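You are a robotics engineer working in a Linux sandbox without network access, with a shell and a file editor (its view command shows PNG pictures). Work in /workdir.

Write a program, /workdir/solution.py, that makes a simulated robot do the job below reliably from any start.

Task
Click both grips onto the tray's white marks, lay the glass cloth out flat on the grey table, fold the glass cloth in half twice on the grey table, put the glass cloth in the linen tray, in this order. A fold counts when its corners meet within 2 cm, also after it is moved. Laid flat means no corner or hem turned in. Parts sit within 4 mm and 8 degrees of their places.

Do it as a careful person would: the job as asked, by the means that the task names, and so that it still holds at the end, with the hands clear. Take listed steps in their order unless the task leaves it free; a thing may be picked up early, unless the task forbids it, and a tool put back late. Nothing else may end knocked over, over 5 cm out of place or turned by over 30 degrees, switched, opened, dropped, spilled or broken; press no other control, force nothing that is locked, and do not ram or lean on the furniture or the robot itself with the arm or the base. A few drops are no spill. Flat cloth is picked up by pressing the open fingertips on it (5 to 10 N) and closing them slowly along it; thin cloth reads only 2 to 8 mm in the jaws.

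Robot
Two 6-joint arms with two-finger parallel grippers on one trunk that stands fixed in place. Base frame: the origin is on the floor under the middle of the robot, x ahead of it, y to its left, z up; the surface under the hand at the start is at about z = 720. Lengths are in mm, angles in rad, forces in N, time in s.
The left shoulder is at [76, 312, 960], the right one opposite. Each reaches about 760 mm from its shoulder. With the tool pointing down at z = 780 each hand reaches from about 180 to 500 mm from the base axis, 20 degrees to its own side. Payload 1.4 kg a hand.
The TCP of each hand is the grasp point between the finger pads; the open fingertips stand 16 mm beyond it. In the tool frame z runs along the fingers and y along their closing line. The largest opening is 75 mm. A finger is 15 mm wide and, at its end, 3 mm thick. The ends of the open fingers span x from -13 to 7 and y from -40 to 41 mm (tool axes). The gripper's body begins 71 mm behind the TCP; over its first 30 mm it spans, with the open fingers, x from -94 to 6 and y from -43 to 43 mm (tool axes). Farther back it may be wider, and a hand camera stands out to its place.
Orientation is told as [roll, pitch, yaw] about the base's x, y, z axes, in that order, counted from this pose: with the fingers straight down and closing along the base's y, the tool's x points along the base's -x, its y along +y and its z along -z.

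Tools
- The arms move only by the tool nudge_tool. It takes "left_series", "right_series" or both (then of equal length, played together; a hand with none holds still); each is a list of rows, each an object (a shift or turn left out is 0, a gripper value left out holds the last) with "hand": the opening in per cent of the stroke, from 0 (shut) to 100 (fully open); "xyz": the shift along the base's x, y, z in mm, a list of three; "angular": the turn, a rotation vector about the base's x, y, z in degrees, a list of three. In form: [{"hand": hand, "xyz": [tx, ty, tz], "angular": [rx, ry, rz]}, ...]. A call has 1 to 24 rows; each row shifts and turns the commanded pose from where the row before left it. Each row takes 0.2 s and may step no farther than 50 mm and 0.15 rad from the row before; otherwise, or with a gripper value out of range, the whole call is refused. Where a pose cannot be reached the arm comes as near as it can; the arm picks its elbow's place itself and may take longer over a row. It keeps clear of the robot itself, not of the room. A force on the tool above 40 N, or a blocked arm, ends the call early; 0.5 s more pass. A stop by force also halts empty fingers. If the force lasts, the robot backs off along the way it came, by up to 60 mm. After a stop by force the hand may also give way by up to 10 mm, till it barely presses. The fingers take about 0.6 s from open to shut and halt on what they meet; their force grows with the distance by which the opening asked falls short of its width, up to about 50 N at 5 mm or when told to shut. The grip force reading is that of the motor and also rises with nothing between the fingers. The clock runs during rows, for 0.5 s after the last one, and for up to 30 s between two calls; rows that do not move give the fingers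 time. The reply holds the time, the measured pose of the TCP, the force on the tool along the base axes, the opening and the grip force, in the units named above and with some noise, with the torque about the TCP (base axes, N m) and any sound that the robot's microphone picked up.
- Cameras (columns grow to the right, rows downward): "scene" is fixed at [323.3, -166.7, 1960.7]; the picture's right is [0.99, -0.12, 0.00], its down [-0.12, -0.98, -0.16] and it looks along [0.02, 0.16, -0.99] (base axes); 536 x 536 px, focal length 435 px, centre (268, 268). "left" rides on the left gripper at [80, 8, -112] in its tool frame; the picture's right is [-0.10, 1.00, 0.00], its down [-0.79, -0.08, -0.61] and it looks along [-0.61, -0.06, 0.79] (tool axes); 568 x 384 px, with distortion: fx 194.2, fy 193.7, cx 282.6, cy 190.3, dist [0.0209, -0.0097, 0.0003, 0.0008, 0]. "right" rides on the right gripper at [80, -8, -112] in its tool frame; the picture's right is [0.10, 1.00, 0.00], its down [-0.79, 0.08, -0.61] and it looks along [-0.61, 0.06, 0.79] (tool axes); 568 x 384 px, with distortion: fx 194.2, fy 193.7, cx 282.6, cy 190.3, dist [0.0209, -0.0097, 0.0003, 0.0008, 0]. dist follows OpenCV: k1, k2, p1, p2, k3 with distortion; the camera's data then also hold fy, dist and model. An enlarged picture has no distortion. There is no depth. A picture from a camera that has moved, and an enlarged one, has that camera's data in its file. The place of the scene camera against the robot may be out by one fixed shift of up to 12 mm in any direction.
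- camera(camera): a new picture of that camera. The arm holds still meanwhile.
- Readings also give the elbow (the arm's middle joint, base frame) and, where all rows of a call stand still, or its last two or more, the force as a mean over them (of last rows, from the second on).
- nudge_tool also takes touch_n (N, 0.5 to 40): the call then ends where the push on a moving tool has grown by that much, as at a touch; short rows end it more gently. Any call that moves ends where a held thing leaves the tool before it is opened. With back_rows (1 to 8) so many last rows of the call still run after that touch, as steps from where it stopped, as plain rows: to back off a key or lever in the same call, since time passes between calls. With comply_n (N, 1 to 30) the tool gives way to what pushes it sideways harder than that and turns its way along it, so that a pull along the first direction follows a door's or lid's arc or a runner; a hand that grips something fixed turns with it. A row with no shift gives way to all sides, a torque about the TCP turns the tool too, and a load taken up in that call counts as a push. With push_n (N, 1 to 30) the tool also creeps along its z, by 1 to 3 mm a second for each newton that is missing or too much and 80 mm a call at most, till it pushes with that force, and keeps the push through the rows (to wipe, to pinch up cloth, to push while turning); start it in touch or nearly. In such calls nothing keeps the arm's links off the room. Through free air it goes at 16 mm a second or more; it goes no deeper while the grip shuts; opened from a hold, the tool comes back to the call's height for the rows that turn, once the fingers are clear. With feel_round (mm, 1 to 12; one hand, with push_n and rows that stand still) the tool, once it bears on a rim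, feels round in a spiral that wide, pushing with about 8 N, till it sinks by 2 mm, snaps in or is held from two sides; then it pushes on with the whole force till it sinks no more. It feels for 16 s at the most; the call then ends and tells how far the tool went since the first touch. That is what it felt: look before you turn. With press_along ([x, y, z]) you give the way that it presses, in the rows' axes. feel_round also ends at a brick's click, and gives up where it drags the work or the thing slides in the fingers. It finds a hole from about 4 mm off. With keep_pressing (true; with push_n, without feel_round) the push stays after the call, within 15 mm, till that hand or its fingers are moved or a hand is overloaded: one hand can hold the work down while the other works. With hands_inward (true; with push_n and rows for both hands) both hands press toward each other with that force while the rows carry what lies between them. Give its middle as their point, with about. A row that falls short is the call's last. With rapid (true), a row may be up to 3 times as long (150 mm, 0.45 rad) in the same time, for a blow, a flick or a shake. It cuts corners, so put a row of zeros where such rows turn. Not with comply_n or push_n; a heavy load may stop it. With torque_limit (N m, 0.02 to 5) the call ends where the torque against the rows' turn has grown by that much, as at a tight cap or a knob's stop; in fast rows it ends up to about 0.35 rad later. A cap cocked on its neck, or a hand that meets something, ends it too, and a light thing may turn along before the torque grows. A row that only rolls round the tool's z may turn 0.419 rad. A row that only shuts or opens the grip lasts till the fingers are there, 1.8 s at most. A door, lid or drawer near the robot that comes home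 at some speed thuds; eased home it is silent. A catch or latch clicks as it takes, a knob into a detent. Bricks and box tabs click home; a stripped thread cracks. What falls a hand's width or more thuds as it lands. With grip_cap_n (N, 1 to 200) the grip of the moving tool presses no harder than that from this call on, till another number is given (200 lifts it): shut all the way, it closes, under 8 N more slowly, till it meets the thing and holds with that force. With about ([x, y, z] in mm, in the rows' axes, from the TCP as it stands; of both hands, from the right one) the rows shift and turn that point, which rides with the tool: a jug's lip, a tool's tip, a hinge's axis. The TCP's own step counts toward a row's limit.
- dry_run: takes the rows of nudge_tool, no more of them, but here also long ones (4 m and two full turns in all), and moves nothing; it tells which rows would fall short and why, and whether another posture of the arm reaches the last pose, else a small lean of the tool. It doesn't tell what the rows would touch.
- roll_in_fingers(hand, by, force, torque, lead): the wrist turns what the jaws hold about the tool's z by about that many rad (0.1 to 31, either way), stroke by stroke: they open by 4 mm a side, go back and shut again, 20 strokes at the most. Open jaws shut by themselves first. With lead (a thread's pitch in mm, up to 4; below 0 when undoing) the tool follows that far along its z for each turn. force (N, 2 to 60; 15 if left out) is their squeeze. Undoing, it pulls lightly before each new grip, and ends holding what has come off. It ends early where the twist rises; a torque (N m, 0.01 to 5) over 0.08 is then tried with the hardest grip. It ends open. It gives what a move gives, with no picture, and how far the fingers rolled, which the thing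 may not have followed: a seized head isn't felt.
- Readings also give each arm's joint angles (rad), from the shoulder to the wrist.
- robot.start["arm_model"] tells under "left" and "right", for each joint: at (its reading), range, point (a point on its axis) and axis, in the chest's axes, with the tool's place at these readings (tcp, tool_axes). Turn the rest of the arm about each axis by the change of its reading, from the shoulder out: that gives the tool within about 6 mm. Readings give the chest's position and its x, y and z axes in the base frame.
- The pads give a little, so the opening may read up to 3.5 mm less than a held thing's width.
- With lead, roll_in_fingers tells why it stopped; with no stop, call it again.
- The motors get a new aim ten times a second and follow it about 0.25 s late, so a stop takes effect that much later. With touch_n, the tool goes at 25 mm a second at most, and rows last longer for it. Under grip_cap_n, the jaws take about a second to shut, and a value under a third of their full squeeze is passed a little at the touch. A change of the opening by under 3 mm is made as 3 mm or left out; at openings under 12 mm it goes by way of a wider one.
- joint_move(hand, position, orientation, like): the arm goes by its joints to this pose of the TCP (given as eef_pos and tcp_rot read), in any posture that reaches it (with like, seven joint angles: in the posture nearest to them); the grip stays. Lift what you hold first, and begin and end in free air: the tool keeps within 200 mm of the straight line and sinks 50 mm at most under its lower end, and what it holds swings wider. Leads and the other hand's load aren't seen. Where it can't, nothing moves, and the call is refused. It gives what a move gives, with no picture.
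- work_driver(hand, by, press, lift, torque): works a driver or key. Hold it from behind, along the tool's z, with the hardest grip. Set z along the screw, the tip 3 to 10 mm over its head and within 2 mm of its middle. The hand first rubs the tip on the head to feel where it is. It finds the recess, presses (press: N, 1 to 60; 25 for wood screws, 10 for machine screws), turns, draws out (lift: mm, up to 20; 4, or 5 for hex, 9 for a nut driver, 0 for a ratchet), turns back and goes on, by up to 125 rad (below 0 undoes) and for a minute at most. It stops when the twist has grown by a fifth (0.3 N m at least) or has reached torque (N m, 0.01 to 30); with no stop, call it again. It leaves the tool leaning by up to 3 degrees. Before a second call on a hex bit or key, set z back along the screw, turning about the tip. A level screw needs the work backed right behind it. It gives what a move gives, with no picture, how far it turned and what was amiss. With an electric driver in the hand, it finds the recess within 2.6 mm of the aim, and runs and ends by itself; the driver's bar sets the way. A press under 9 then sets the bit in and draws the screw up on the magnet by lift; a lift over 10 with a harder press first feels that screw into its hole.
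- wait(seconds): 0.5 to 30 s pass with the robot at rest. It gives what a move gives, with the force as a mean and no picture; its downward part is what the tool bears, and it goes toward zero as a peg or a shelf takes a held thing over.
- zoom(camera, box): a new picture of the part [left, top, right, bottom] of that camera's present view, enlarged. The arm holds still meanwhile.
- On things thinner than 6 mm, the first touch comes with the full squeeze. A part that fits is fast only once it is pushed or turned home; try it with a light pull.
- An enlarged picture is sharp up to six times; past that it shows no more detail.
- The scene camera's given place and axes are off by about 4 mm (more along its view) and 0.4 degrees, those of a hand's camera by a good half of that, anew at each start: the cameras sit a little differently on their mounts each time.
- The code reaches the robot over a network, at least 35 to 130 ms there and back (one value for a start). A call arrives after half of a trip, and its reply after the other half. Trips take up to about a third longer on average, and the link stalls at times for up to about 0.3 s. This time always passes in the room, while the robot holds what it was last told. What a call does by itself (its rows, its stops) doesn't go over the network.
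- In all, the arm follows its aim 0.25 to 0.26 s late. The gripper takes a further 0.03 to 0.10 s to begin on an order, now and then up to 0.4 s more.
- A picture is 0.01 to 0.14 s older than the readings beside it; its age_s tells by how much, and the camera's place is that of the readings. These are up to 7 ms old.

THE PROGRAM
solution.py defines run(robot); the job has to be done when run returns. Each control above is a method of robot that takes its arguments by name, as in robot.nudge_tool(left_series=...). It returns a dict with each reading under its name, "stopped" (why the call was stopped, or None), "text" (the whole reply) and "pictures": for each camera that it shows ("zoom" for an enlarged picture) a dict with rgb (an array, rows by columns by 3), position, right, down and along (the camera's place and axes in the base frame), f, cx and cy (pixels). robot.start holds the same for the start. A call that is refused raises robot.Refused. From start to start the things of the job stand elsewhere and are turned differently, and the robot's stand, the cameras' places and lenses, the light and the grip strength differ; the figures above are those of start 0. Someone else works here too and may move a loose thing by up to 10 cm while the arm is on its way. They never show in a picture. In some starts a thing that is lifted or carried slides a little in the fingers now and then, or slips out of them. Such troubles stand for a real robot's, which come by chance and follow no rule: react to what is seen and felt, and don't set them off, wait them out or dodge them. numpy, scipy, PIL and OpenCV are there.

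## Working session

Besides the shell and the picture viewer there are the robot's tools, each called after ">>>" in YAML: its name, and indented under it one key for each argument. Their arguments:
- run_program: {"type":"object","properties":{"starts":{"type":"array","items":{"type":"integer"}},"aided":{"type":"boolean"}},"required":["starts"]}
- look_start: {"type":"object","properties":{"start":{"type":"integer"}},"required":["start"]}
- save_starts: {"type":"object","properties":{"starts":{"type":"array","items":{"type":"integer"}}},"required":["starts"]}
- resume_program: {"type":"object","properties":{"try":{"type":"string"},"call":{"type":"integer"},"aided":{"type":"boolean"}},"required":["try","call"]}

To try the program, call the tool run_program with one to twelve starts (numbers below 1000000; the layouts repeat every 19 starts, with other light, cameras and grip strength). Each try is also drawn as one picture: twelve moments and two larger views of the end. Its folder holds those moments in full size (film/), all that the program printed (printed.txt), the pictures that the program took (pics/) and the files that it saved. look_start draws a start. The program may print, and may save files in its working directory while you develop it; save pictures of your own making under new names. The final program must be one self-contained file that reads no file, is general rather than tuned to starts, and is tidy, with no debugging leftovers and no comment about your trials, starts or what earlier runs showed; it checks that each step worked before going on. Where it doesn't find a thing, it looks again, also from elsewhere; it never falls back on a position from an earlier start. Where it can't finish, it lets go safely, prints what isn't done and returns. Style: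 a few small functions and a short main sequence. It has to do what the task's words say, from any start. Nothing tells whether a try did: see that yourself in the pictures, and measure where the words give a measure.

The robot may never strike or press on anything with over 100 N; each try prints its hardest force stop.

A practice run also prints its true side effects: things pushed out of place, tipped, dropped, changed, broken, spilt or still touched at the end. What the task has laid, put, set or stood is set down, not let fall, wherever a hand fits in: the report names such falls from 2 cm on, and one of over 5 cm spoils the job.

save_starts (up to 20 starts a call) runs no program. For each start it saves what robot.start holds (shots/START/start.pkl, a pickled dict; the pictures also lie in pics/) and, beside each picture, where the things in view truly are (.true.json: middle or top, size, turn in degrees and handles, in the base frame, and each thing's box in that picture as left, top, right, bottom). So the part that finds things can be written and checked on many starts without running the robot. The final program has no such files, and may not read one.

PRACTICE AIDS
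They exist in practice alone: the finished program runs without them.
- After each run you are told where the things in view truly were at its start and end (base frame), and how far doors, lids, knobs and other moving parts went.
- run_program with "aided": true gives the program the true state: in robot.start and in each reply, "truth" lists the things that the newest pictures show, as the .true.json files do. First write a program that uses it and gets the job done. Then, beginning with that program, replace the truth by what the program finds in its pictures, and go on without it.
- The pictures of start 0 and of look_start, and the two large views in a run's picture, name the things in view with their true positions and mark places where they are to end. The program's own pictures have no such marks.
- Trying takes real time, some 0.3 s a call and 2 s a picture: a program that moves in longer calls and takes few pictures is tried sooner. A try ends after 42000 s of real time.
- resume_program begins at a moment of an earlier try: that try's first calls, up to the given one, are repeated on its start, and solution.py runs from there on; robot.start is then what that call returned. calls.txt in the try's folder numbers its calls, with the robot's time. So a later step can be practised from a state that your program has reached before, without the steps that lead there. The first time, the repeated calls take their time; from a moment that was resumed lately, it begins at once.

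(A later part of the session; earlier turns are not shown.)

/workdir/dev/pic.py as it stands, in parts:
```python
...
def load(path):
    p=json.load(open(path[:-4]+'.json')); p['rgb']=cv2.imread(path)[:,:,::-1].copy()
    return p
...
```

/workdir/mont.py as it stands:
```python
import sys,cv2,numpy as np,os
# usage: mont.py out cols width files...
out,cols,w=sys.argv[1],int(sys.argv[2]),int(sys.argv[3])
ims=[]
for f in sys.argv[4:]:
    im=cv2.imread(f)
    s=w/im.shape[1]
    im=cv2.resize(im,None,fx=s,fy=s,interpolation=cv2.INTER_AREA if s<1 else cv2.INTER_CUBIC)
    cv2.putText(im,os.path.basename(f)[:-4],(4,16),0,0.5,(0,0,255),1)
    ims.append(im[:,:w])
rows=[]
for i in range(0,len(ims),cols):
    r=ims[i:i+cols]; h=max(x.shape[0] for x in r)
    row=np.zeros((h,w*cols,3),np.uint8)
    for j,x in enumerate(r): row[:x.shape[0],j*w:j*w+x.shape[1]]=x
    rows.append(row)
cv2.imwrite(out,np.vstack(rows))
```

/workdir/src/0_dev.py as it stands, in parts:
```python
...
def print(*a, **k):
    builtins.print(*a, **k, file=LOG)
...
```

```bash
cd /workdir && cat src/2_vision.py src/4_see.py; cat st.py sec.sh pk.py b.sh nog.sh
```

```text
# ---------------------------------------------------------------- pictures

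class View:
    """A picture, freed of distortion and colour cast, with its camera."""

    def __init__(self, picture):
        self.centre = np.array(picture["position"], float)
        self.axes = np.array([picture["right"], picture["down"], picture["along"]], float).T
        self.focal = np.array([picture["f"], picture.get("fy", picture["f"])])
        self.middle = np.array([picture["cx"], picture["cy"]]) - 0.5
        rgb = picture["rgb"]
        if "dist" in picture:
            lens = np.array([[self.focal[0], 0, self.middle[0]], [0, self.focal[1], self.middle[1]], [0, 0, 1]])
            rgb = cv2.undistort(rgb, lens, np.array(picture["dist"], float))
        image = cv2.GaussianBlur(rgb.astype(np.float32), (0, 0), 0.7)
        some = image.reshape(-1, 3)[::5]
        grey = some[(np.ptp(some, axis=1) < 0.22 * some.max(1)) & (some.max(1) > 70)]
        cast = np.median(grey / grey.mean(1, keepdims=True), axis=0) if len(grey) > 200 else np.ones(3)
        self.image = (image / cast).astype(np.float32)
        self.scored = {None: self.image}

    def moved(self, pivot, change):
        """The same picture with its camera shifted, and turned about a pivot."""
        view, spin = copy.copy(self), turn(change[3:])
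        view.centre, view.axes = pivot + change[:3] + spin @ (self.centre - pivot), spin @ self.axes
        return view

    def pixels(self, points):
        local = (np.asarray(points, float) - self.centre) @ self.axes
        return local[..., :2] / np.maximum(local[..., 2:], 1.0) * self.focal + self.middle

    def sample(self, points, score=None):
        """The picture's colours, or a score of them, at a two-dimensional array of points."""
        where = self.pixels(points).astype(np.float32)
        if score not in self.scored:
            self.scored[score] = score(self.image)
        return cv2.remap(self.scored[score], where[..., 0], where[..., 1], cv2.INTER_LINEAR)


def grid(centre, half, degrees=0.0, step=1.0):
    """Level points round a centre, out to half[0] along a bearing and half[1] across it."""
    along, across = (np.arange(-reach, reach + step / 2, step) for reach in np.broadcast_to(half, 2))
    return centre + along[:, None, None] * heading(degrees) + across[None, :, None] * heading(degrees + 90)


def greenness(image):
    return (image[..., 1] - image[..., 0]) / (image[..., 1] + image[..., 0] + 20) - 0.09


def lightness(image):
    return image.mean(-1)


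def saturation(image):
    return (image[..., 1] - image[..., 2]) / (image[..., 1] + image[..., 2] + 20)


def yellow_hue(image):
    red, green, blue = np.moveaxis(image, -1, 0)
    return np.minimum(saturation(image) - 0.07, (0.4 * (green - blue) - np.abs(red - 1.08 * green)) / (green + 20))


def tray_colour(image):
    colours = image[yellow_hue(image) > 0]
    if len(colours) < 500:
        raise Trouble("the tray is not in sight")
    return np.median(colours[colours[:, 1] > 0.75 * np.percentile(colours[:, 1], 95)], axis=0)


def yellowness(image):
    _, green, blue = tray_colour(image)
    return np.minimum(2 * yellow_hue(image), 0.4 * ((image[..., 1] - image[..., 2]) / (green - blue) - 0.4))


def darkness(image):
    return np.minimum(0.58 - image[..., 1] / tray_colour(image)[1], 0.32 - saturation(image))


def brownness(image):
    red, green, blue = np.moveaxis(image, -1, 0)
    return np.minimum((red - blue) / (red + blue + 20) - 0.07, np.minimum(red - green - 0.45 * (green - blue), 10) / 100)


def biggest(mask):
    labels, count = ndimage.label(mask)
    return labels == 1 + np.argmax(np.bincount(labels.ravel())[1:]) if count else mask


def cluster(mask, reach):
    """The biggest group of a mask's patches that come within twice a reach of each other."""
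    return biggest(ndimage.binary_dilation(mask, iterations=reach)) & mask


def rectangle_round(points):
    """The middle, the sides (long one first) and the bearing of the smallest rectangle round level points."""
    centre, size, angle = cv2.minAreaRect(points[:, :2].astype(np.float32))
    return np.array(centre), np.sort(size)[::-1], wrap(angle + 90 * (size[0] < size[1]), 180)


def borders(score):
    """Where a score changes sign: places as (column, row), and unit normals that point uphill."""
    inside = score > 0
    rows, cols = np.nonzero(inside & ~ndimage.binary_erosion(inside, border_value=1))
    slopes = np.gradient(cv2.GaussianBlur(np.tanh(12 * score), (0, 0), 1.5))
    normals = np.c_[slopes[1][rows, cols], slopes[0][rows, cols]]
    normals /= norm(normals, axis=1, keepdims=True) + 1e-9
    return np.c_[cols, rows] - 0.45 * normals, normals


def clear_of_fingers(view, pose, width, places):
    """Which places of a hand's picture are neither at its margin nor at the gripper."""
    tip = view.pixels(pose.pos + TIP * pose.rot[:, 2])
    across, below = (places - tip).T
    inside = (places > 5).all(1) & (places < np.array(view.image.shape[1::-1]) - 6).all(1)
    return inside & ((below < -8) | (np.abs(across) > 0.72 * width + 20 + 1.05 * below))


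def drawn(view, points, tangents):
    """An anticlockwise outline as a view shows it: places and inward normals."""
    places = view.pixels(points)
    along = view.pixels(points + tangents) - places
    return places, np.c_[along[:, 1], -along[:, 0]] / (norm(along, axis=1, keepdims=True) + 1e-9)


def align(places, normals, draw, prior, blur=1.0):
    """Fit draw(change) -> (places, normals) to seen borders: the change, its covariance, the number that fit."""
    root = np.linalg.cholesky(prior)
    guess = np.zeros(len(root))
    for gate in (40, 28, 20, 14, 10, 7, 5, 4, 3, 2.5, 2, 2):
        model, front = draw(root @ guess)
        weight = 2.0 * gate + 4
        far, near = cKDTree(np.c_[model, weight * front]).query(np.c_[places, weight * normals])
        miss = ((places - model[near]) * front[near]).sum(1)
        trust = (far < 1.5 * gate + 4) / (1 + (2.5 * miss / gate) ** 2) ** 2 / (blur * (1.0 + gate)) ** 2
        slopes = np.array([((draw(root @ guess + 0.01 * way)[0] - model)[near] * front[near]).sum(1) * 100 for way in root.T])
        certainty = (slopes * trust) @ slopes.T + np.eye(len(root))
        guess += np.linalg.solve(certainty, (slopes * trust) @ miss - guess)
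    return root @ guess, root @ np.linalg.solve(certainty, root.T), int(((np.abs(miss) < 1.5) & (far < 7)).sum())



# ---------------------------------------------------------------- seeing the cloth

CLOTH_LEVEL = TABLE + 2
LONG, SHORT = 492.0, 338.0
STRIPE = 14.0  # white stripes run along the long side, the first one on its very edge
FLAT, STRIP, PACKET = (497.0, 323.0), (497.0, 158.0), (252.0, 158.0)  # what the green measures after none, one and two folds

Corner = namedtuple("Corner", "score place inward hand hemmed")
Corner.__doc__ = "A corner that lies open. Looking inward along its short edge, it is on the side of that hand."


def side_of(hand):
    return 1 if hand == "left" else -1


def left_edge(rig, tray):
    """The y at which the floor shows beside the table, left of the tray."""
    points = grid(tray.point(50, 170, TABLE), (180, 130))
    floor = ndimage.binary_opening(rig.look(points[180, 130], 180).sample(points, brownness) > 0, iterations=3)
    floor = cluster(floor, 5) & (np.abs(tray.local(points)) > Tray.HALF + 6).any(-1)
    if floor.any(1).sum() < 60:
        raise Trouble("the table's edge is not in sight")
    return np.percentile(points[0, floor[floor.any(1)].argmax(1), 1], 20)


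def box_means(image, step):
    """A function that gives, for each cell, the mean over a box at given distances (mm) from it."""
    pad = int(100 / step)
    sums = cv2.integral(np.pad(image.astype(np.float32), pad, mode="edge"))

    def mean(rows, cols):
        (top, bottom), (left, right) = (sorted(round(mm / step) + pad for mm in span) for span in (rows, cols))
        part = lambda row, col: sums[row:row + image.shape[0], col:col + image.shape[1]]
        return (part(bottom, right) - part(top, right) - part(bottom, left) + part(top, left)) / ((bottom - top) * (right - left))

    return mean


def find_corners(view, centre, half, bearings, step=2.0, by_stripe=0.5):
    """Corners of the cloth: a square green patch with bare table beyond it, told apart by the nearest stripe."""
    found = []
    for inward in bearings:
        points = grid(at(centre, CLOTH_LEVEL), half, inward, step)
        green, light = box_means(view.sample(points, greenness) > 0, step), box_means(view.sample(points, lightness) + 1, step)
        for hand in HANDS:
            way = -side_of(hand) * np.array([1, 1])
            square = (green((0, 12), way * (0, 44)) + green((0, 16), way * (0, 10)) - 1 - green((-10, 0), way * (0, 44))
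                      - 2 * green((-26, -10), way * (-10, 44)) - green((-10, 16), way * (-10, 0)))
            bare = np.maximum(light((-26, -18), way * (2, 42)), light((-12, -2), way * (-12, -4)))
            hem = light((-10, -4), way * (2, 42)) / bare - 1
            stripe = green((20, 58), way * (2, 30)) - green((72, 82), way * (2, 30))
            contrast = np.minimum(0.09, 255 / bare - 1.11)  # a hem cannot outshine a table that is itself white in the picture
            for hemmed, score in ((True, square - 5 * np.maximum(contrast - hem, 0)), (False, square - by_stripe * (1 - stripe) - 5 * np.maximum(hem - 0.05, 0))):
                for cell in np.argwhere((score > 0.6) & (score == ndimage.maximum_filter(score, 9))):
                    place = points[tuple(cell)] - step / 2 * (heading(inward) + heading(inward + 90)) - hemmed * STRIPE * heading(inward)
                    found.append(Corner(score[tuple(cell)], place, wrap(inward), hand, hemmed))
    best = []
    for corner in sorted(found, key=lambda corner: -corner.score):
        if all(norm(corner.place - other.place) > 30 for other in best):
            best.append(corner)
    return best


class Cloth:
    """The cloth as the scene camera shows it, with the middle, the sides and the bearing of a rectangle round its green."""

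    def __init__(self, rig):
        points = grid(at((480, -20), CLOTH_LEVEL), (330, 600), step=3)
        green = cluster(ndimage.binary_opening(rig.look(points[110, 200], 600).sample(points, greenness) > 0), 5)
        if green.sum() < 500:
            raise Trouble("the cloth is not in sight")
        low, high = points[green].min(0), points[green].max(0)
        middle, half = (low + high) / 2, (high - low)[:2] / 2 + 45
        self.view, self.points = rig.look(middle, half.max()), grid(middle, half)
        self.green = self.view.sample(self.points, greenness)
        centre, self.size, line = rectangle_round(self.points[cluster(ndimage.binary_opening(self.green > 0, iterations=2), 14)])
        self.centre, self.line = at(centre, CLOTH_LEVEL), wrap(line - 90, 180)
        save("cloth", self.view.sample(self.points)[::-1, ::-1]); true_corners(rig)  # DEV

    def measures(self, size, within):
        return np.abs(self.size - size).max() < within

    def point(self, ahead, left):
        """A point of the rectangle, told from -1 to 1 across it and along it."""
        return self.centre + ahead * self.size[1] / 2 * heading(self.line) + left * self.size[0] / 2 * heading(self.line + 90)

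    def outline(self, view):
        """The borders of the green, for a cloth that lies level."""
        places, normals = borders(self.green)
        points = self.points[0, 0] + np.c_[places[:, ::-1], np.zeros(len(places))]
        return points, np.c_[normals[:, 0], -normals[:, 1], np.zeros(len(places))]

    def corners(self, bearings):
        found = find_corners(self.view, self.centre, norm(self.size) / 2 + 50, bearings)
        print("   corners", [(round(float(k.score), 2), k.place[:2].astype(int).tolist(), int(k.inward), k.hand, k.hemmed) for k in found])  # DEV
        return found


def near_pair(cloth):
    """The corners of the white hem for both hands, where the cloth lies beyond that hem."""
    hemmed = [corner for corner in cloth.corners(range(-48, 49, 6)) if corner.hemmed]
    for first, second in product(hemmed, hemmed):
        if first.score > 0.75 and first.hand != second.hand and (first.place - second.place)[1] * side_of(first.hand) > 150:
            return {first.hand: first, second.hand: second}
#!/usr/bin/env python3
# st.py NNN... : one line per step of each try
import sys, glob, re, numpy as np
for n in sys.argv[1:]:
    for d in sorted(glob.glob(f"runs/{n}_start*"), key=lambda d: int(d.split("start")[1])):
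        out, step, extra, t = [], "grips", [], ""
        for l in open(d + "/log.txt"):
            if l.startswith("STEP"): step = l.split()[1]; extra = []
            elif "peek pinched" in l: extra.append("w" + re.search(r"\[(.*?)\]", l).group(1).replace(", ", "/"))
            elif "peek shut" in l: extra.append("w" + l.split()[2])
            elif l.startswith("Looking again"): extra.append("!" + l[15:60].strip())
            elif l.startswith("STATE"): t = l.split()[1]
            elif "TRUE cloth" in l and step:
                c = np.array(eval(l[l.index("[["):l.index("]]") + 2])); op = float(l[l.index("]]") + 2:].split()[0]); top = float(l[l.index("]]") + 2:].split()[1])
                D = lambda i, j: np.linalg.norm(c[i] - c[j])
                if step == "spread": r = f"{op} h{top - 720:.0f}"
                elif step == "fold1": r = f"{(c[0] - c[1]).tolist()}{(c[3] - c[2]).tolist()} {D(0,1):.0f}/{D(3,2):.0f}".replace(" ", "", 4)
                elif step == "grips": r = ""
                else: r = f"{(c[0] - c[3]).tolist()}{(c[1] - c[2]).tolist()} {D(0,3):.0f}/{D(1,2):.0f}|{D(0,1):.0f}/{D(3,2):.0f}|{D(0,2):.0f}/{D(1,3):.0f}".replace(" ", "", 4)
                out.append(" ".join([step, *extra, r]).strip()); step = None
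        if step: out.append(" ".join([step, *extra, "?"]))
        print(d[5:], "t", t, " ; ".join(out))
#!/bin/bash
# sec.sh RUN step starts... : log of that step
R=$1; S=$2; shift 2
for s in "$@"; do echo == $s; awk -v s="STEP $S" '/^STEP/{f=($0==s)} f' runs/${R}_start$s/log.txt | grep -v "locate\|STATE\|   tray\|corners\|felt\|  end \|box\|${X:-XXX}" | sed 's/np.float64//g; s/array//g; s/  */ /g; s/01,12,23,30,02,13://; s/TRUE cloth/T/; s/; the commanded.*//' | cut -c1-${W:-170}; done
#!/usr/bin/env python3
# pk.py RUN step cols width [starts...] : montage of the pictures that a step saved (peeks and the cloth after it)
import sys, glob, re, subprocess, os
n, step, cols, width, *starts = sys.argv[1:]
files = []
for d in sorted(glob.glob(f"runs/{n}_start*"), key=lambda d: int(d.split("start")[1])):
    if starts and d.split("start")[1] not in starts: continue
    pics = sorted(glob.glob(d + "/d[0-9]*.png"))
    cloths = [i for i, p in enumerate(pics) if p.endswith("_cloth.png")]
    steps, k = [], -1
    for l in open(d + "/log.txt"):
        if "TRUE cloth" in l: k += 1
        if l.startswith("STEP") and l.split()[1] == step: steps.append(k)
    if not steps: continue
    k = steps[-1] if step == "spread" else steps[0]
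    part = pics[cloths[k] + 1:(cloths[k + 1] + 1 if k + 1 < len(cloths) else None)]
    files += [p for p in part if "loc_" not in p and "close" not in p]
subprocess.run(["python3", "mont.py", "m.png", cols, width, *files])
print(len(files))
#!/bin/bash
./mk.sh src/1_core.py src/0_dev.py src/2_vision.py src/3_tray.py src/4_see.py src/5_cloth.py "$@"
#!/bin/bash
# full chain without the grips
sed 's/^        fit_grips(rig)$/        pass/' src/6_main.py > dev/_nog.py && ./b.sh dev/_nog.py
```

```bash
cd /workdir && ./st.py 158 | cut -c1-700; W=200 ./sec.sh 158 stow 65 71 72 75 73 | grep -v "holding\|note" | head -60
```

```text
158_start61 t 211.7 grips ; spread 0.41 h63 ; spread w2.6 w2.2 0.96 h21 ; spread w2.7 w2.1 0.96 h23
158_start63 t 224.8 grips ; spread 0.4 h64 ; spread w1.7 w2.5 0.95 h19 ; spread w3.5 !the corner is no longer there. 0.97 h22
158_start64 t 543.2 grips ; spread 0.4 h65 ; spread w1.8 w2.9 0.95 h27 ; spread w2.6 w2.6 0.97 h14 ; fold1 w2.1 w2.1 w2.1 [-7,1,1][-8,3,6] 7/10 ; fold2 w4.2 [-10,51,-29][-7,65,-8] 60/66|7/27|68/58 ; uncurl [-12,58,-22][-9,62,-7] 63/63|5/17|65/62 ; slide [-18,50,-35][-17,54,-19] 64/60|5/19|63/61 ; stow w2.6 !the fingers do not hold all four layers. [-17,54,-33][-15,57,-20] 66/62|7/17|66/63 ; stow w2.6 !the fingers do not hold all four layers. [-17,54,-34][-15,56,-21] 66/62|7/17|66/63 ; stow w2.6 !the fingers do not hold all four layers. [-17,54,-34][-14,57,-21] 66/62|7/16|66/63 ; stow w2.6 !the fingers do not hold all four layers. [-16,54,-34][-13,57,-21] 66/62|7/16|66/63 ; stow w2.6 !the fin
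158_start65 t 430.1 grips ; spread 0.41 h63 ; spread w2.1 w2.7 0.98 h16 ; fold1 w2.1 w2.1 [-12,4,0][-12,5,2] 13/13 ; fold2 w4.5 [1,5,-5][0,7,-17] 7/18|12/18|23/14 ; uncurl [-1,4,-12][1,-1,-8] 13/8|12/11|14/16 ; slide [2,-1,-10][2,-7,-12] 10/14|13/12|16/18 ; stow w3.0 [2,-3,-3][-216,-99,1] 5/238|242/8|7/241 ; home [2,-3,-4][-204,-120,0] 5/237|241/8|7/241
158_start67 t 196.1 grips ; spread 0.41 h63 ; spread w1.9 w2.7 0.97 h20 ; spread w3.8 !the corner is no longer there. 0.97 h19
158_start68 t 241.9 grips ; spread 0.41 h56 ; spread w2.4 w2.1 0.96 h21 ; spread w3.0 w2.6 0.95 h20
158_start70 t 249.9 grips ; spread 0.4 h66 ; spread w2.7 w2.7 0.96 h26 ; spread w3.7 w3.7 w3.1 !the corner is no longer there. 0.91 h28
158_start71 t 412.0 grips ; spread 0.42 h55 ; spread w2.6 w2.2 0.98 h12 ; fold1 w2.2 w2.2 [-22,22,0][-8,4,1] 31/9 ; fold2 w4.1 [-6,7,-14][10,-11,-15] 17/21|30/7|22/25 ; uncurl [-8,2,-7][10,-18,-7] 11/22|31/6|16/25 ; slide [-8,-8,-15][5,-27,-13] 19/30|27/5|22/31 ; stow w3.6 [-2,2,-1][-218,-109,17] 3/244|245/3|5/246 ; home [-3,1,-1][-196,-145,16] 3/244|245/3|5/246
158_start72 t 449.9 grips ; spread 0.42 h55 ; spread w2.7 w6.8 w2.1 0.97 h14 ; fold1 w2.3 w2.7 [-8,1,0][-6,4,1] 8/7 ; fold2 w3.6 [-15,3,-9][-6,38,-36] 18/53|8/44|54/12 ; uncurl [-14,2,-3][-4,2,-6] 14/7|8/5|13/8 ; slide [-13,-18,-14][-3,-18,-19] 26/26|7/6|27/25 ; stow w3.4 [0,-12,0][-180,-133,-9] 12/224|213/12|22/220 ; home [1,-11,0][-166,-151,-9] 11/225|214/12|21/221
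158_start73 t 488.2 grips ; spread 0.39 h66 ; spread w0.0 w2.7 w2.7 1.0 h8 ; fold1 w2.0 w2.0 [-21,21,0][-5,2,2] 30/6 ; fold2 w4.1 [-8,47,-31][8,41,-14] 57/44|29/23|64/43 ; uncurl [-11,0,-6][5,-16,-14] 13/22|29/10|21/24 ; slide [-8,-16,-6][2,-33,-6] 19/34|20/10|28/29 ; stow w6.5 !the fingers do not hold all four layers. [-6,-15,-4][9,-30,-3] 17/31|22/7|23/29 ; stow w7.1 !the fingers do not hold all four layers. [-1,-19,-10][18,-37,-16] 21/44|19/16|34/34 ; stow w6.1 [-11,10,0][-31,-14,-38] 15/51|25/39|43/26 ; home [-10,10,0][-31,-14,-38] 14/51|25/39|43/25
158_start74 t 451.2 grips ; spread 0.4 h64 ; spread w0.0 w2.2 w2.6 0.98 h7 ; fold1 w2.2 w2.2 [-18,13,1][-17,-1,0] 22/17 ; fold2 w4.1 [16,-3,2][15,-15,-7] 16/22|22/20|6/38 ; uncurl [14,-2,0][16,-17,-7] 14/24|24/18|8/37 ; slide [15,-2,-2][14,-24,-2] 15/28|25/17|7/37 ; stow w5.5 [5,-31,8][-17,-39,-14] 32/45|31/19|17/56 ; home [5,-31,9][-16,-39,-13] 33/44|31/19|16/56
158_start75 t 411.8 grips ; spread 0.42 h61 ; spread w2.6 w2.6 0.99 h8 ; fold1 w2.2 w2.2 [-3,2,2][-9,5,1] 4/10 ; fold2 w6.2 [1,8,-1][-4,7,-7] 8/11|5/9|13/7 ; uncurl [1,5,-2][-4,-2,-5] 5/7|5/9|8/6 ; slide [0,2,-6][-4,-7,-11] 6/14|8/8|11/10 ; stow w3.8 [-2,-1,-1][-1,-1,-5] 2/5|4/4|4/6 ; home [-2,-1,-1][-2,-1,-5] 2/5|4/4|4/6
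== 65
STEP stow
 lean 10
 peek under [[335, 432, 724]] c0 [269 446 705] 0-3 [ 2 -1 -10] 1-2 [ 2 -7 -12] 0-1 [-12 4 0] 3-2 [-12 -2 -2]
 peek up [[336, 432, 766]] c0 [271 452 723] 0-3 [ 1 2 -7] 1-2 [ 0 -4 -28] 0-1 [-9 7 15] 3-2 [-10 1 -6]
 peek shut 3.0 [[331, 447, 743]] c0 [273 450 727] 0-3 [ 0 3 -7] 1-2 [ -2 0 -30] 0-1 [-6 6 19] 3-2 [-8 3 -4]
 peek hang [[468, 324, 990]] c0 [469 384 986] 0-3 [25 5 3] 1-2 [ 31 -93 -242] 0-1 [ -6 104 243] 3-2 [ 0 6 -2]
 peek low [[698, 318, 761]] c0 [708 381 759] 0-3 [ 8 -2 -1] 1-2 [-181 -101 -32] 0-1 [193 108 28] 3-2 [ 4 9 -3]
 T [[733, 377, 726], [515, 273, 731], [731, 372, 730], [731, 380, 729]] 0.24 761.0  [241.6 237.6 8.1 4.7 6.7 241.1] {}
== 71
STEP stow
 lean 10
 peek under [[338, 411, 725]] c0 [260 448 699] 0-3 [ -7 -5 -13] 1-2 [ 5 -26 -13] 0-1 [-16 22 -2] 3-2 [-4 1 -2]
 peek up [[338, 411, 762]] c0 [263 457 720] 0-3 [-6 2 -3] 1-2 [ 3 -27 -25] 0-1 [-13 31 19] 3-2 [-4 2 -3]
 peek shut 3.6 [[335, 428, 743]] c0 [265 454 728] 0-3 [ -4 2 -13] 1-2 [ 4 -27 -44] 0-1 [-11 30 29] 3-2 [-3 1 -2]
 peek hang [[470, 298, 990]] c0 [437 369 977] 0-3 [ 16 14 -12] 1-2 [ 47 -61 -238] 0-1 [-28 79 224] 3-2 [ 3 4 -2]
 peek low [[700, 294, 762]] c0 [697 377 757] 0-3 [16 4 -8] 1-2 [-155 -103 -8] 0-1 [186 112 9] 3-2 [15 5 9]
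 T [[726, 377, 726], [509, 264, 746], [727, 373, 729], [728, 375, 727]] 0.23 767.0  [245.5 244.3 3. 3. 5.1 246.3] {}
== 72
STEP stow
 lean 10
 peek under [[337, 420, 724]] c0 [259 437 692] 0-3 [-13 -16 -14] 1-2 [ -2 -20 -20] 0-1 [-8 6 1] 3-2 [ 3 2 -5]
 peek up [[338, 419, 762]] c0 [266 457 719] 0-3 [-10 2 -3] 1-2 [ -1 -11 -25] 0-1 [-6 16 23] 3-2 [3 3 1]
 peek shut 3.4 [[336, 434, 746]] c0 [279 454 709] 0-3 [ -4 3 -17] 1-2 [ -3 -9 -44] 0-1 [ 8 16 17] 3-2 [ 9 4 -10]
 peek hang [[468, 310, 990]] c0 [507 365 981] 0-3 [ 35 -5 -21] 1-2 [ 65 -168 -225] 0-1 [-21 152 209] 3-2 [ 9 -11 5]
 peek low [[703, 303, 773]] c0 [742 358 779] 0-3 [43 -5 -7] 1-2 [ -93 -136 -51] 0-1 [150 122 53] 3-2 [14 -9 9]
 T [[774, 349, 726], [593, 236, 726], [773, 369, 735], [774, 361, 726]] 0.25 766.0  [213.4 224. 12.1 12. 22. 220. ] {}
== 75
STEP stow
 lean 10
 peek under [[339, 419, 725]] c0 [278 449 706] 0-3 [ 0 2 -6] 1-2 [ -4 -7 -11] 0-1 [-3 7 2] 3-2 [-7 -2 -3]
 peek up [[341, 420, 763]] c0 [281 455 725] 0-3 [ 1 4 -1] 1-2 [ -3 -2 -12] 0-1 [-3 6 8] 3-2 [-7 0 -3]
 peek shut 3.8 [[337, 435, 743]] c0 [285 453 731] 0-3 [ 1 2 -1] 1-2 [ 0 5 -20] 0-1 [-3 3 8] 3-2 [ -4 6 -11]
 peek hang [[471, 309, 990]] c0 [490 378 998] 0-3 [40 6 5] 1-2 [61 9 6] 0-1 [-10 8 4] 3-2 [11 11 5]
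 peek low [[699, 304, 760]] c0 [717 372 771] 0-3 [22 2 9] 1-2 [43 3 17] 0-1 [-8 6 4] 3-2 [13 7 12]
 T [[761, 369, 728], [760, 366, 726], [761, 367, 731], [763, 370, 729]] 0.24 757.0  [3.7 5.2 4.1 2.4 3.6 5.8] {}
== 73
STEP stow
 lean 20
 peek under [[334, 526, 724]] c0 [267 533 689] 0-3 [-10 -19 -8] 1-2 [ -1 -32 -4] 0-1 [-13 13 -7] 3-2 [-4 0 -3]
 peek up [[334, 526, 763]] c0 [279 549 708] 0-3 [ -3 -8 -17] 1-2 [ 7 -24 -29] 0-1 [-10 16 -1] 3-2 [ 0 0 -13]
 peek shut 6.5 [[331, 542, 745]] c0 [294 542 696] 0-3 [ 3 -20 -43] 1-2 [ 14 -34 -37] 0-1 [-8 15 -6] 3-2 [3 1 0]
Looking again: the fingers do not hold all four layers.
 T [[269, 535, 686], [287, 524, 692], [278, 554, 695], [275, 550, 690]] 0.24 736.0  [21.9 31.5 7.1 16.6 22.9 28.7] {}
STEP stow
 lean 20
 peek under [[333, 526, 723]] c0 [269 529 686] 0-3 [ -7 -15 -2] 1-2 [ 4 -31 5] 0-1 [-14 12 -12] 3-2 [-3 -4 -5]
 peek up [[334, 525, 761]] c0 [278 546 716] 0-3 [-5 -4 -5] 1-2 [ -3 -37 -25] 0-1 [-6 21 -1] 3-2 [ -4 -12 -21]
 peek shut 7.1 [[330, 540, 745]] c0 [282 546 709] 0-3 [-13 -9 -10] 1-2 [ 3 -34 -23] 0-1 [-12 21 2] 3-2 [ 4 -4 -11]
Looking again: the fingers do not hold all four layers.
 T [[286, 538, 693], [298, 525, 701], [280, 562, 717], [287, 557, 703]] 0.25 742.0  [19.4 44.1 16.4 21.5 34.5 33.9] {}
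STEP stow
 lean 20
 peek under [[333, 525, 724]] c0 [286 538 693] 0-3 [ -1 -19 -11] 1-2 [ 18 -37 -16] 0-1 [-12 13 -8] 3-2 [ 7 -5 -13]
 peek up [[333, 525, 762]] c0 [288 545 698] 0-3 [ -5 -19 -24] 1-2 [ 18 -38 -39] 0-1 [-10 20 -6] 3-2 [ 13 1 -21]
 peek shut 6.1 [[330, 540, 745]] c0 [286 548 704] 0-3 [-18 -11 -22] 1-2 [ 15 -39 -51] 0-1 [-15 23 0] 3-2 [ 18 -5 -29]
 peek hang [[468, 400, 988]] c0 [511 459 966] 0-3 [ 6 22 -39] 1-2 [ 53 -26 -64] 0-1 [ 2 37 7] 3-2 [ 49 -11 -18]
 peek low [[700, 395, 764]] c0 [743 455 762] 0-3 [ 28 21 -35] 1-2 [ 70 -6 -52] 0-1 [-2 36 14] 3-2 [40 9 -3]
 T [[774, 457, 726], [761, 436, 726], [792, 450, 764], [785, 447, 726]] 0.23 764.0  [24.7 51. 38.8 14.9 42.6 26.4] {}
```

```bash
cd /workdir && ./st.py 157 | cut -c1-700; grep -h "edges" runs/15[78]_start*/log.txt | sed 's/np.float64//g' | cut -c1-100
```

```text
157_start45 t 484.6 grips ; spread 0.41 h62 ; spread w2.3 w2.2 0.97 h14 ; fold1 w2.6 w2.2 [-8,5,2][-9,7,0] 10/11 ; fold2 w4.0 [4,-7,1][4,-8,-10] 8/13|10/13|9/17 ; uncurl [6,-8,0][4,-13,-5] 10/14|10/11|9/20 ; slide [6,-7,4][4,-17,-6] 10/18|11/13|11/20 ; stow w4.6 [-8,-7,0][-10,-6,-7] 11/14|9/9|6/19 ; home [-8,-7,0][-9,-7,-7] 11/13|9/9|6/19
157_start59 t 501.5 grips ; spread 0.4 h65 ; spread w0.0 w2.5 w2.2 0.97 h7 ; fold1 w2.2 w2.9 [-8,1,1][-5,5,2] 8/7 ; fold2 w4.1 [-9,-8,-15][-8,-4,-20] 19/22|7/8|24/19 ; uncurl [-8,-12,0][-5,-15,-8] 14/18|9/8|19/15 ; slide [-9,-12,5][-6,-18,1] 16/19|9/7|20/17 ; stow w3.8 [-4,7,-5][-2,2,-11] 9/11|8/5|14/8 ; home [-5,6,-5][-3,3,-12] 9/13|8/6|14/9
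157_start60 t 600.7 grips ; spread 0.41 h61 ; spread w0.0 w2.5 w2.2 0.97 h15 ; spread w2.8 w2.2 0.98 h7 ; fold1 w2.2 w2.2 [-8,3,1][-9,4,3] 9/10 ; fold2 w4.2 [-5,-8,2][-4,-7,-11] 10/14|8/13|15/12 ; uncurl [-5,-14,2][-2,-9,-6] 15/11|8/11|12/17 ; slide [-4,-7,11][-2,-12,-2] 14/12|9/12|11/15 ; stow w3.9 [0,-4,-2][4,-6,-6] 4/9|6/8|9/10 ; home [0,-3,-2][4,-6,-6] 4/9|6/7|8/10
157_start61 t 436.9 grips ; spread 0.41 h63 ; spread w2.2 w2.2 0.97 h6 ; fold1 w2.1 w2.1 [-15,2,0][-11,3,3] 15/12 ; fold2 w5.0 [8,-11,0][14,-8,-12] 14/20|15/16|14/26 ; uncurl [9,-11,0][15,-10,-3] 14/18|15/10|9/27 ; slide [8,-10,4][15,-12,-1] 13/19|16/10|9/28 ; stow w3.5 [-3,-12,0][-7,-20,-3] 12/21|14/7|8/27 ; home [-3,-11,0][-5,-20,-3] 11/21|15/7|7/26
157_start62 t 472.8 grips ; spread 0.41 h63 ; spread w2.6 w2.6 0.98 h9 ; fold1 w2.3 w2.3 [-10,4,2][-7,5,1] 11/9 ; fold2 w4.0 [1,3,-13][3,3,-18] 13/18|10/9|18/18 ; uncurl [3,1,-1][6,0,-8] 3/10|10/8|7/13 ; slide [3,-7,-11][6,-11,-17] 13/21|12/9|17/23 ; stow w3.0 [5,-9,1][-6,-20,-7] 10/22|19/6|13/23 ; home [4,-10,0][-9,-19,-7] 11/22|20/5|13/23
157_start63 t 502.1 grips ; spread 0.4 h63 ; spread w2.5 w2.1 0.97 h14 ; fold1 w2.2 w2.2 [-15,3,4][-7,4,6] 16/10 ; fold2 w4.4 [9,-16,0][17,-13,-9] 18/23|14/12|15/29 ; uncurl [9,-18,1][18,-20,-2] 20/27|16/7|16/33 ; slide [7,-8,16][16,-20,8] 19/27|15/12|16/30 ; stow w3.6 [-8,-13,1][-8,-23,-4] 15/25|15/7|10/30 ; home [-8,-14,1][-8,-23,-4] 16/25|14/7|11/30
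157_start64 t 268.1 grips ; spread 0.4 h67 ; spread w0.0 !the corner is no longer there. 0.44 h64 ; spread !a place on the cloth is out of reach. 0.44 h64
157_start65 t 343.3 grips ; spread 0.41 h64 ; spread w2.7 w2.1 0.97 h15 ; spread w2.7 w2.7 0.96 h20
157_start66 t 477.8 grips ; spread 0.42 h54 ; spread w2.2 w2.5 0.97 h8 ; fold1 w2.2 w2.2 [-8,-2,2][-6,2,2] 8/7 ; fold2 w5.0 [2,-21,1][2,-16,-3] 21/16|7/9|18/22 ; uncurl [0,-17,6][6,-35,-6] 18/36|22/5|19/36 ; slide [-1,-15,10][16,-41,8] 18/45|34/5|17/48 ; stow w3.2 [-11,-2,-5][-16,-14,-23] 12/31|23/4|11/33 ; home [-11,-2,-5][-14,-14,-23] 12/30|23/5|10/32
157_start67 t 473.3 grips ; spread 0.4 h64 ; spread w1.9 w2.1 0.99 h8 ; fold1 w2.1 w2.1 [-20,3,0][-9,3,0] 20/9 ; fold2 w4.6 [7,2,-4][19,8,-12] 8/24|21/14|16/28 ; uncurl [7,1,-3][19,6,-12] 8/23|20/13|14/27 ; slide [8,-15,-12][19,-19,-22] 21/35|18/13|28/34 ; stow w4.8 [-2,-12,-1][-202,-77,1] 12/216|221/14|21/226 ; home [-2,-12,-1][-203,-74,1] 12/216|221/14|21/226
157_start68 t 361.0 grips ; spread 0.41 h57 ; spread w2.2 w2.6 0.96 h19 ; spread w2.2 w2.2 0.97 h17
157_start69 t  grips !the fingers did not get hold. !the fingers did not get hold. !the fingers did not get hold. !stopped in row 1 (left hand): the force on th !the fingers did not get hold. !stopped in row 1 (left hand): the force on th !the fingers did not get hold. !the fingers did not get hold. !the fingers did not get hold. !the fingers did not get hold. !the fingers did not get hold. !the fingers did not get hold. ?
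   edges 479.80915907944177 [(157.0, 464.0)]
   edges 470.3876560037886 [(157.0, 464.0)]
   edges 471.262830298733 [(207.0, 464.0)]
   edges 427.2308820387027 [(157.0, 414.0)]
   edges 417.51142096020885 [(207.0, 414.0)]
   edges 526.339971920478 [(157.0, 514.0)]
   edges 472.0664034457783 [(157.0, 464.0)]
   edges 433.295417688106 [(207.0, 414.0)]
   edges 361.58612608101487 [(257.0, 364.0)]
   edges 525.2052044438108 [(157.0, 514.0)]
   edges 473.09418815265064 [(157.0, 464.0)]
   edges 426.92049282671155 [(157.0, 414.0)]
   edges 526.2477883066498 [(157.0, 514.0)]
   edges 471.7628984910142 [(157.0, 464.0)]
   edges 434.0798078647871 [(207.0, 414.0)]
   edges 524.5877324739863 [(157.0, 514.0)]
   edges 473.1416100345666 [(157.0, 464.0)]
   edges 508.08728382844635 [(157.0, 514.0)]
   edges 412.6734815439022 [(207.0, 414.0)]
   edges 422.8864246889839 [(207.0, 414.0)]
   edges 529.1417117645591 [(157.0, 514.0)]
   edges 523.9280430477467 [(157.0, 514.0)]
   edges 420.4275253380749 [(207.0, 414.0)]
```

```bash
cd /workdir && python3 - <<'E'
import glob,subprocess
files=[]
for run,s in ((158,65),(158,72),(158,75),(157,62)):
    d=f"runs/{run}_start{s}"
    pics=sorted(glob.glob(d+"/d[0-9]*.png"))
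    cloths=[i for i,p in enumerate(pics) if p.endswith("_cloth.png")]
    steps,k=[],-1
    for l in open(d+"/log.txt"):
        if "TRUE cloth" in l:k+=1
        if l.startswith("STEP stow"):steps.append(k)
    k=steps[0]
    part=[p for p in pics[cloths[k]+1:cloths[k+1]] if "peek" in p]
    files+=part[:3]
subprocess.run(["python3","mont.py","m.png","3","500",*files])
E
```

```text
(no output)
```

View /workdir/m.png

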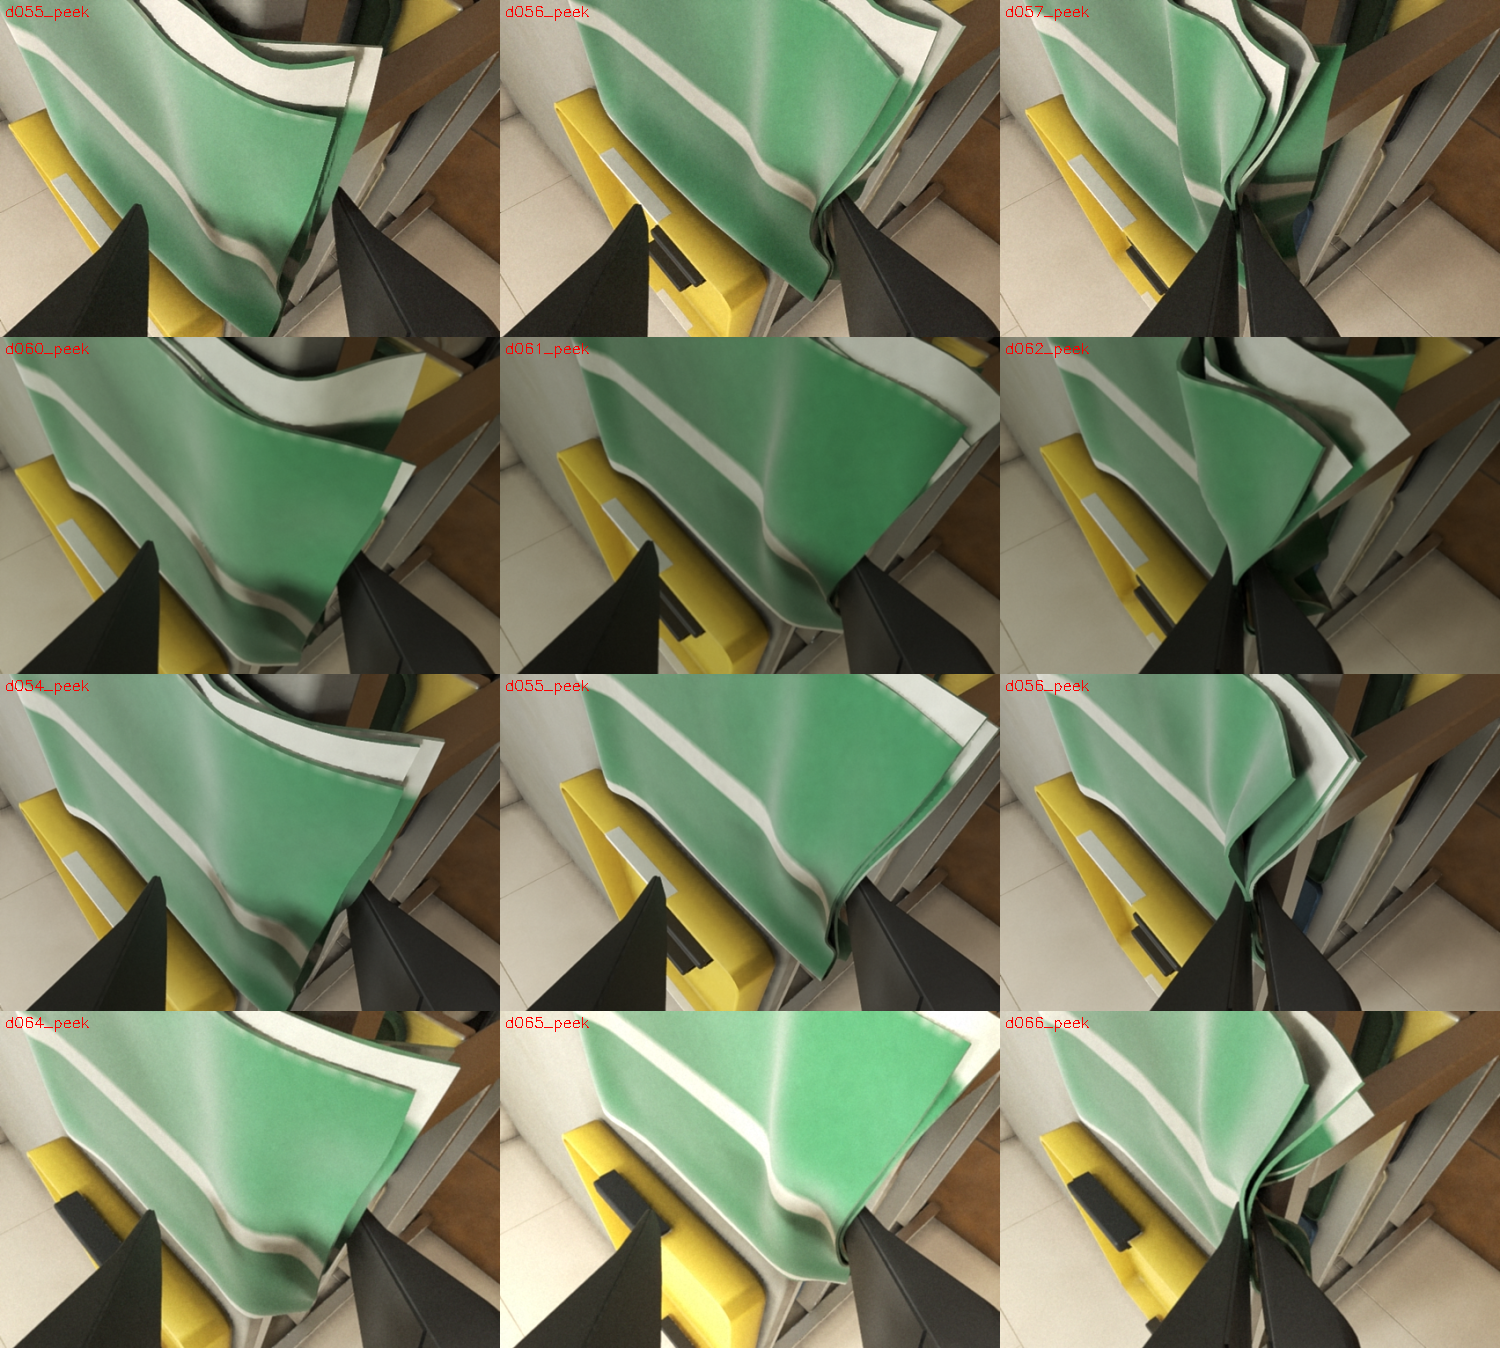

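```bash
cd /workdir && W=170 X="VAR low\|VAR mid\|VAR back\|holding\|note" ./sec.sh 158 fold1 71 73 75 65 | head -90; python3 - <<'E'
import json,glob
f=sorted(glob.glob('/workdir/shots/*/pics/*scene*.true.json'))[:1] or sorted(glob.glob('/workdir/shots/*/*.true.json'))[:1]
print(f)
for t in json.load(open(f[0])) if isinstance(json.load(open(f[0])),list) else json.load(open(f[0]))['things']:
    print({k:v for k,v in t.items() if k!='box'})
E
```

```text
== 71
STEP fold1
 peek pressed [[433, 75, 736]] c0 [265 88 721] 0-3 [-12 483 -1] 1-2 [-16 489 0] 0-1 [-330 -10 0] 3-2 [-334 -4 1]
 peek gathered [[434, 75, 736]] c0 [278 102 723] 0-3 [ 1 496 1] 1-2 [-32 493 0] 0-1 [-302 -2 2] 3-2 [-335 -5 1]
 shut [([ 0.6, -1.2, 3.4])]
 peek pinched [2.2] [[435, 74, 759]] c0 [278 100 724] 0-3 [ 1 494 2] 1-2 [-41 493 0] 0-1 [-294 -6 3] 3-2 [-336 -7 1]
 lopsided left 64.2 -55.5
 peek pressed [[452, -386, 736]] c0 [278 100 723] 0-3 [ 1 494 1] 1-2 [-41 494 0] 0-1 [-294 -7 2] 3-2 [-336 -7 1]
 peek gathered [[458, -386, 736]] c0 [277 98 724] 0-3 [-18 496 2] 1-2 [-31 495 0] 0-1 [-295 -8 3] 3-2 [-308 -9 1]
 shut [([ 2.9, -0.4, 2.7])]
 peek pinched [2.2] [[450, -386, 755]] c0 [278 98 723] 0-3 [-15 494 1] 1-2 [-14 495 0] 0-1 [-295 -4 2] 3-2 [-294 -3 1]
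 lopsided right 65.3 -50.5
 peek hang [] c0 [260 116 747] 0-3 [ 2 483 13] 1-2 [ 17 484 15] 0-1 [-22 7 -4] 3-2 [-7 8 -2]
 VAR V0 [-23 20 1] [-6 6 3] [345 116 722] [ 336 -375 724]
 VAR hang [-32 19 -14] [-12 7 -1] [232 119 747] [ 232 -368 735]
 VAR hang [-36 19 -14] [-8 7 -2] [230 118 747] [ 241 -368 735]
 VAR hang [-28 20 -13] [-6 6 -2] [231 120 746] [ 240 -369 733]
 VAR hang [-24 18 -12] [-2 7 -2] [235 121 747] [ 244 -368 734]
 T [[339, 117, 721], [361, 95, 721], [343, -383, 721], [335, -379, 722]] 0.5 735.0  [ 31.1 478.3 9. 496. 500. 474.7] {}
== 73
STEP fold1
 peek pressed [[443, 187, 737]] c0 [285 189 721] 0-3 [-11 486 -1] 1-2 [-13 490 1] 0-1 [-331 -8 -1] 3-2 [-333 -4 1]
 peek gathered [[442, 187, 736]] c0 [298 198 721] 0-3 [ 2 494 -2] 1-2 [-32 494 0] 0-1 [-300 -7 0] 3-2 [-334 -7 2]
 shut [([-0.4, -0. , 2.2])]
 peek pinched [2.0] [[443, 187, 757]] c0 [306 199 721] 0-3 [ 10 494 -2] 1-2 [-31 493 0] 0-1 [-293 -5 0] 3-2 [-334 -6 2]
 lopsided left 61.5 -51.2
 peek pressed [[452, -270, 736]] c0 [306 199 721] 0-3 [ 10 494 -2] 1-2 [-31 493 0] 0-1 [-293 -5 0] 3-2 [-334 -6 2]
 peek gathered [[456, -271, 736]] c0 [306 197 721] 0-3 [ -8 496 -2] 1-2 [-19 496 0] 0-1 [-293 -6 0] 3-2 [-304 -6 2]
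 shut [([2.7, 0.5, 2.1])]
 peek pinched [2.0] [[451, -270, 757]] c0 [306 197 721] 0-3 [ -7 495 -2] 1-2 [ -5 495 0] 0-1 [-294 -2 0] 3-2 [-292 -2 2]
 lopsided right 63.7 -50.0
 peek hang [] c0 [274 194 742] 0-3 [ 0 491 5] 1-2 [ 20 489 8] 0-1 [-25 3 -3] 3-2 [-5 1 0]
 VAR V0 [-20 21 1] [-6 2 3] [360 196 722] [ 357 -299 724]
 VAR hang [-32 19 -13] [-9 1 1] [259 192 742] [ 257 -299 739]
 VAR hang [-23 17 -13] [-5 1 0] [264 194 743] [ 257 -299 740]
 VAR hang [-20 19 -13] [-6 2 0] [270 193 743] [ 255 -299 738]
 VAR hang [-21 17 -13] [-5 1 0] [267 196 745] [ 263 -297 738]
 T [[361, 197, 721], [382, 176, 721], [367, -301, 721], [362, -299, 723]] 0.5 736.0  [ 29.7 477.2 5.7 496. 498. 475.4] {}
== 75
STEP fold1
 peek pressed [[445, 117, 736]] c0 [289 138 721] 0-3 [ 0 489 -1] 1-2 [ -3 485 1] 0-1 [-331 11 -1] 3-2 [-334 7 1]
 peek gathered [[443, 118, 736]] c0 [302 144 721] 0-3 [ 14 494 -1] 1-2 [-23 495 0] 0-1 [-299 5 0] 3-2 [-336 6 1]
 shut [([ 1.2, -0.8, 3.3])]
 peek pinched [2.2] [[446, 116, 758]] c0 [307 144 721] 0-3 [ 19 493 -1] 1-2 [-24 494 0] 0-1 [-293 5 0] 3-2 [-336 6 1]
 lopsided left 65.2 -51.8
 peek pressed [[447, -337, 737]] c0 [307 144 721] 0-3 [ 19 493 -1] 1-2 [-24 494 0] 0-1 [-293 5 0] 3-2 [-336 6 1]
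 peek gathered [[451, -337, 736]] c0 [306 141 721] 0-3 [ -3 494 -1] 1-2 [-12 496 0] 0-1 [-294 3 0] 3-2 [-303 5 1]
 shut [([1.8, 1.8, 3.6])]
 peek pinched [2.2] [[447, -335, 757]] c0 [307 141 721] 0-3 [ 0 493 0] 1-2 [ -3 496 0] 0-1 [-293 4 0] 3-2 [-296 7 0]
 lopsided right 63.8 -49.5
 peek hang [] c0 [252 120 748] 0-3 [-30 484 15] 1-2 [ 4 489 12] 0-1 [-36 2 0] 3-2 [-2 7 -3]
 VAR V0 [-5 5 2] [-13 6 3] [357 118 723] [ 361 -375 724]
 VAR hang [-28 4 0] [-4 8 -4] [248 121 748] [ 266 -365 734]
 VAR hang [-34 5 1] [-5 7 -3] [251 122 747] [ 267 -365 732]
 VAR hang [-31 4 1] [-4 8 -3] [248 121 749] [ 270 -365 733]
 VAR hang [-26 3 2] [-3 8 -3] [252 122 748] [ 273 -365 731]
 T [[359, 114, 723], [362, 112, 721], [379, -384, 721], [370, -379, 722]] 0.51 736.0  [ 4.1 496.3 10.3 493.1 498.4 491.1] {}
== 65
STEP fold1
 peek pressed [[435, 112, 736]] c0 [279 120 721] 0-3 [-12 472 0] 1-2 [ -9 486 1] 0-1 [-334 2 -1] 3-2 [-331 16 0]
 peek gathered [[434, 112, 736]] c0 [295 127 721] 0-3 [ 5 482 0] 1-2 [-28 494 0] 0-1 [-300 0 0] 3-2 [-333 12 0]
 shut [([-0.5, -0.6, 3.2])]
 peek pinched [2.1] [[434, 111, 759]] c0 [294 126 721] 0-3 [ 4 481 0] 1-2 [-39 494 0] 0-1 [-291 -3 0] 3-2 [-334 10 0]
 lopsided left 64.8 -53.0
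 peek pressed [[448, -346, 736]] c0 [294 126 721] 0-3 [ 4 481 0] 1-2 [-39 494 0] 0-1 [-291 -3 0] 3-2 [-334 10 0]
 peek gathered [[452, -347, 736]] c0 [294 124 721] 0-3 [-11 494 -6] 1-2 [-29 495 0] 0-1 [-291 -4 0] 3-2 [-309 -3 6]
 shut [([ 1.6, -1.7, 3.4])]
 peek pinched [2.1] [[449, -346, 760]] c0 [294 124 721] 0-3 [-10 494 -6] 1-2 [-14 496 0] 0-1 [-292 0 0] 3-2 [-296 2 6]
 lopsided right 66.5 -53.3
 peek hang [] c0 [259 124 746] 0-3 [ -4 485 10] 1-2 [ 18 488 11] 0-1 [-31 6 -3] 3-2 [-9 9 -2]
 VAR V0 [-18 4 0] [-10 7 5] [355 125 721] [ 361 -368 726]
 VAR hang [-33 6 -2] [-11 9 -2] [252 123 747] [ 263 -363 738]
 VAR hang [-23 6 -2] [-3 7 -1] [255 125 746] [ 266 -364 736]
 VAR hang [-17 4 -2] [-3 6 -1] [262 124 747] [ 266 -366 738]
 VAR hang [-18 6 -2] [-7 6 -2] [259 124 744] [ 263 -367 740]
 T [[355, 124, 721], [367, 120, 721], [373, -376, 721], [361, -371, 723]] 0.5 738.0  [ 12.6 496. 13.2 495. 500.3 491. ] {}
['/workdir/shots/0/pics/000_scene.true.json']
{'name': 'linen tray', 'centre': [442.0, 261.0, 740.0], 'size': [250.0, 330.0, 40.0], 'yaw': -90.0, 'tilt': 0, 'foot_top_z': [720.0, 760.0]}
{'name': 'tray grip', 'centre': [393.0, 281.0, 736.0], 'size': [80.0, 14.0, 22.0], 'yaw': -90.0, 'tilt': 0, 'foot_top_z': [725.0, 747.0]}
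{'name': 'tray grip', 'centre': [492.0, 241.0, 736.0], 'size': [80.0, 14.0, 22.0], 'yaw': -90.0, 'tilt': 0, 'foot_top_z': [725.0, 747.0]}
{'name': 'glass cloth', 'centre': [489.0, -268.0, 738.0], 'corners': [[434.0, -154.0, 721.0], [325.0, -360.0, 722.0], [486.0, -425.0, 748.0], [576.0, -178.0, 721.0]], 'top_z': 784.0, 'own_corners': [[434.0, -154.0, 721.0], [576.0, -178.0, 721.0], [482.0, -300.0, 743.0], [325.0, -360.0, 722.0]], 'lies_open': 0.3}
{'name': 'grey table', 'top': [597.0, -61.0, 720.0], 'size': [950.0, 780.0], 'yaw': -90.0}
{'name': 'linen tray', 'top': [442.0, 261.0, 725.0], 'size': [322.0, 242.0], 'yaw': 0.0}
```

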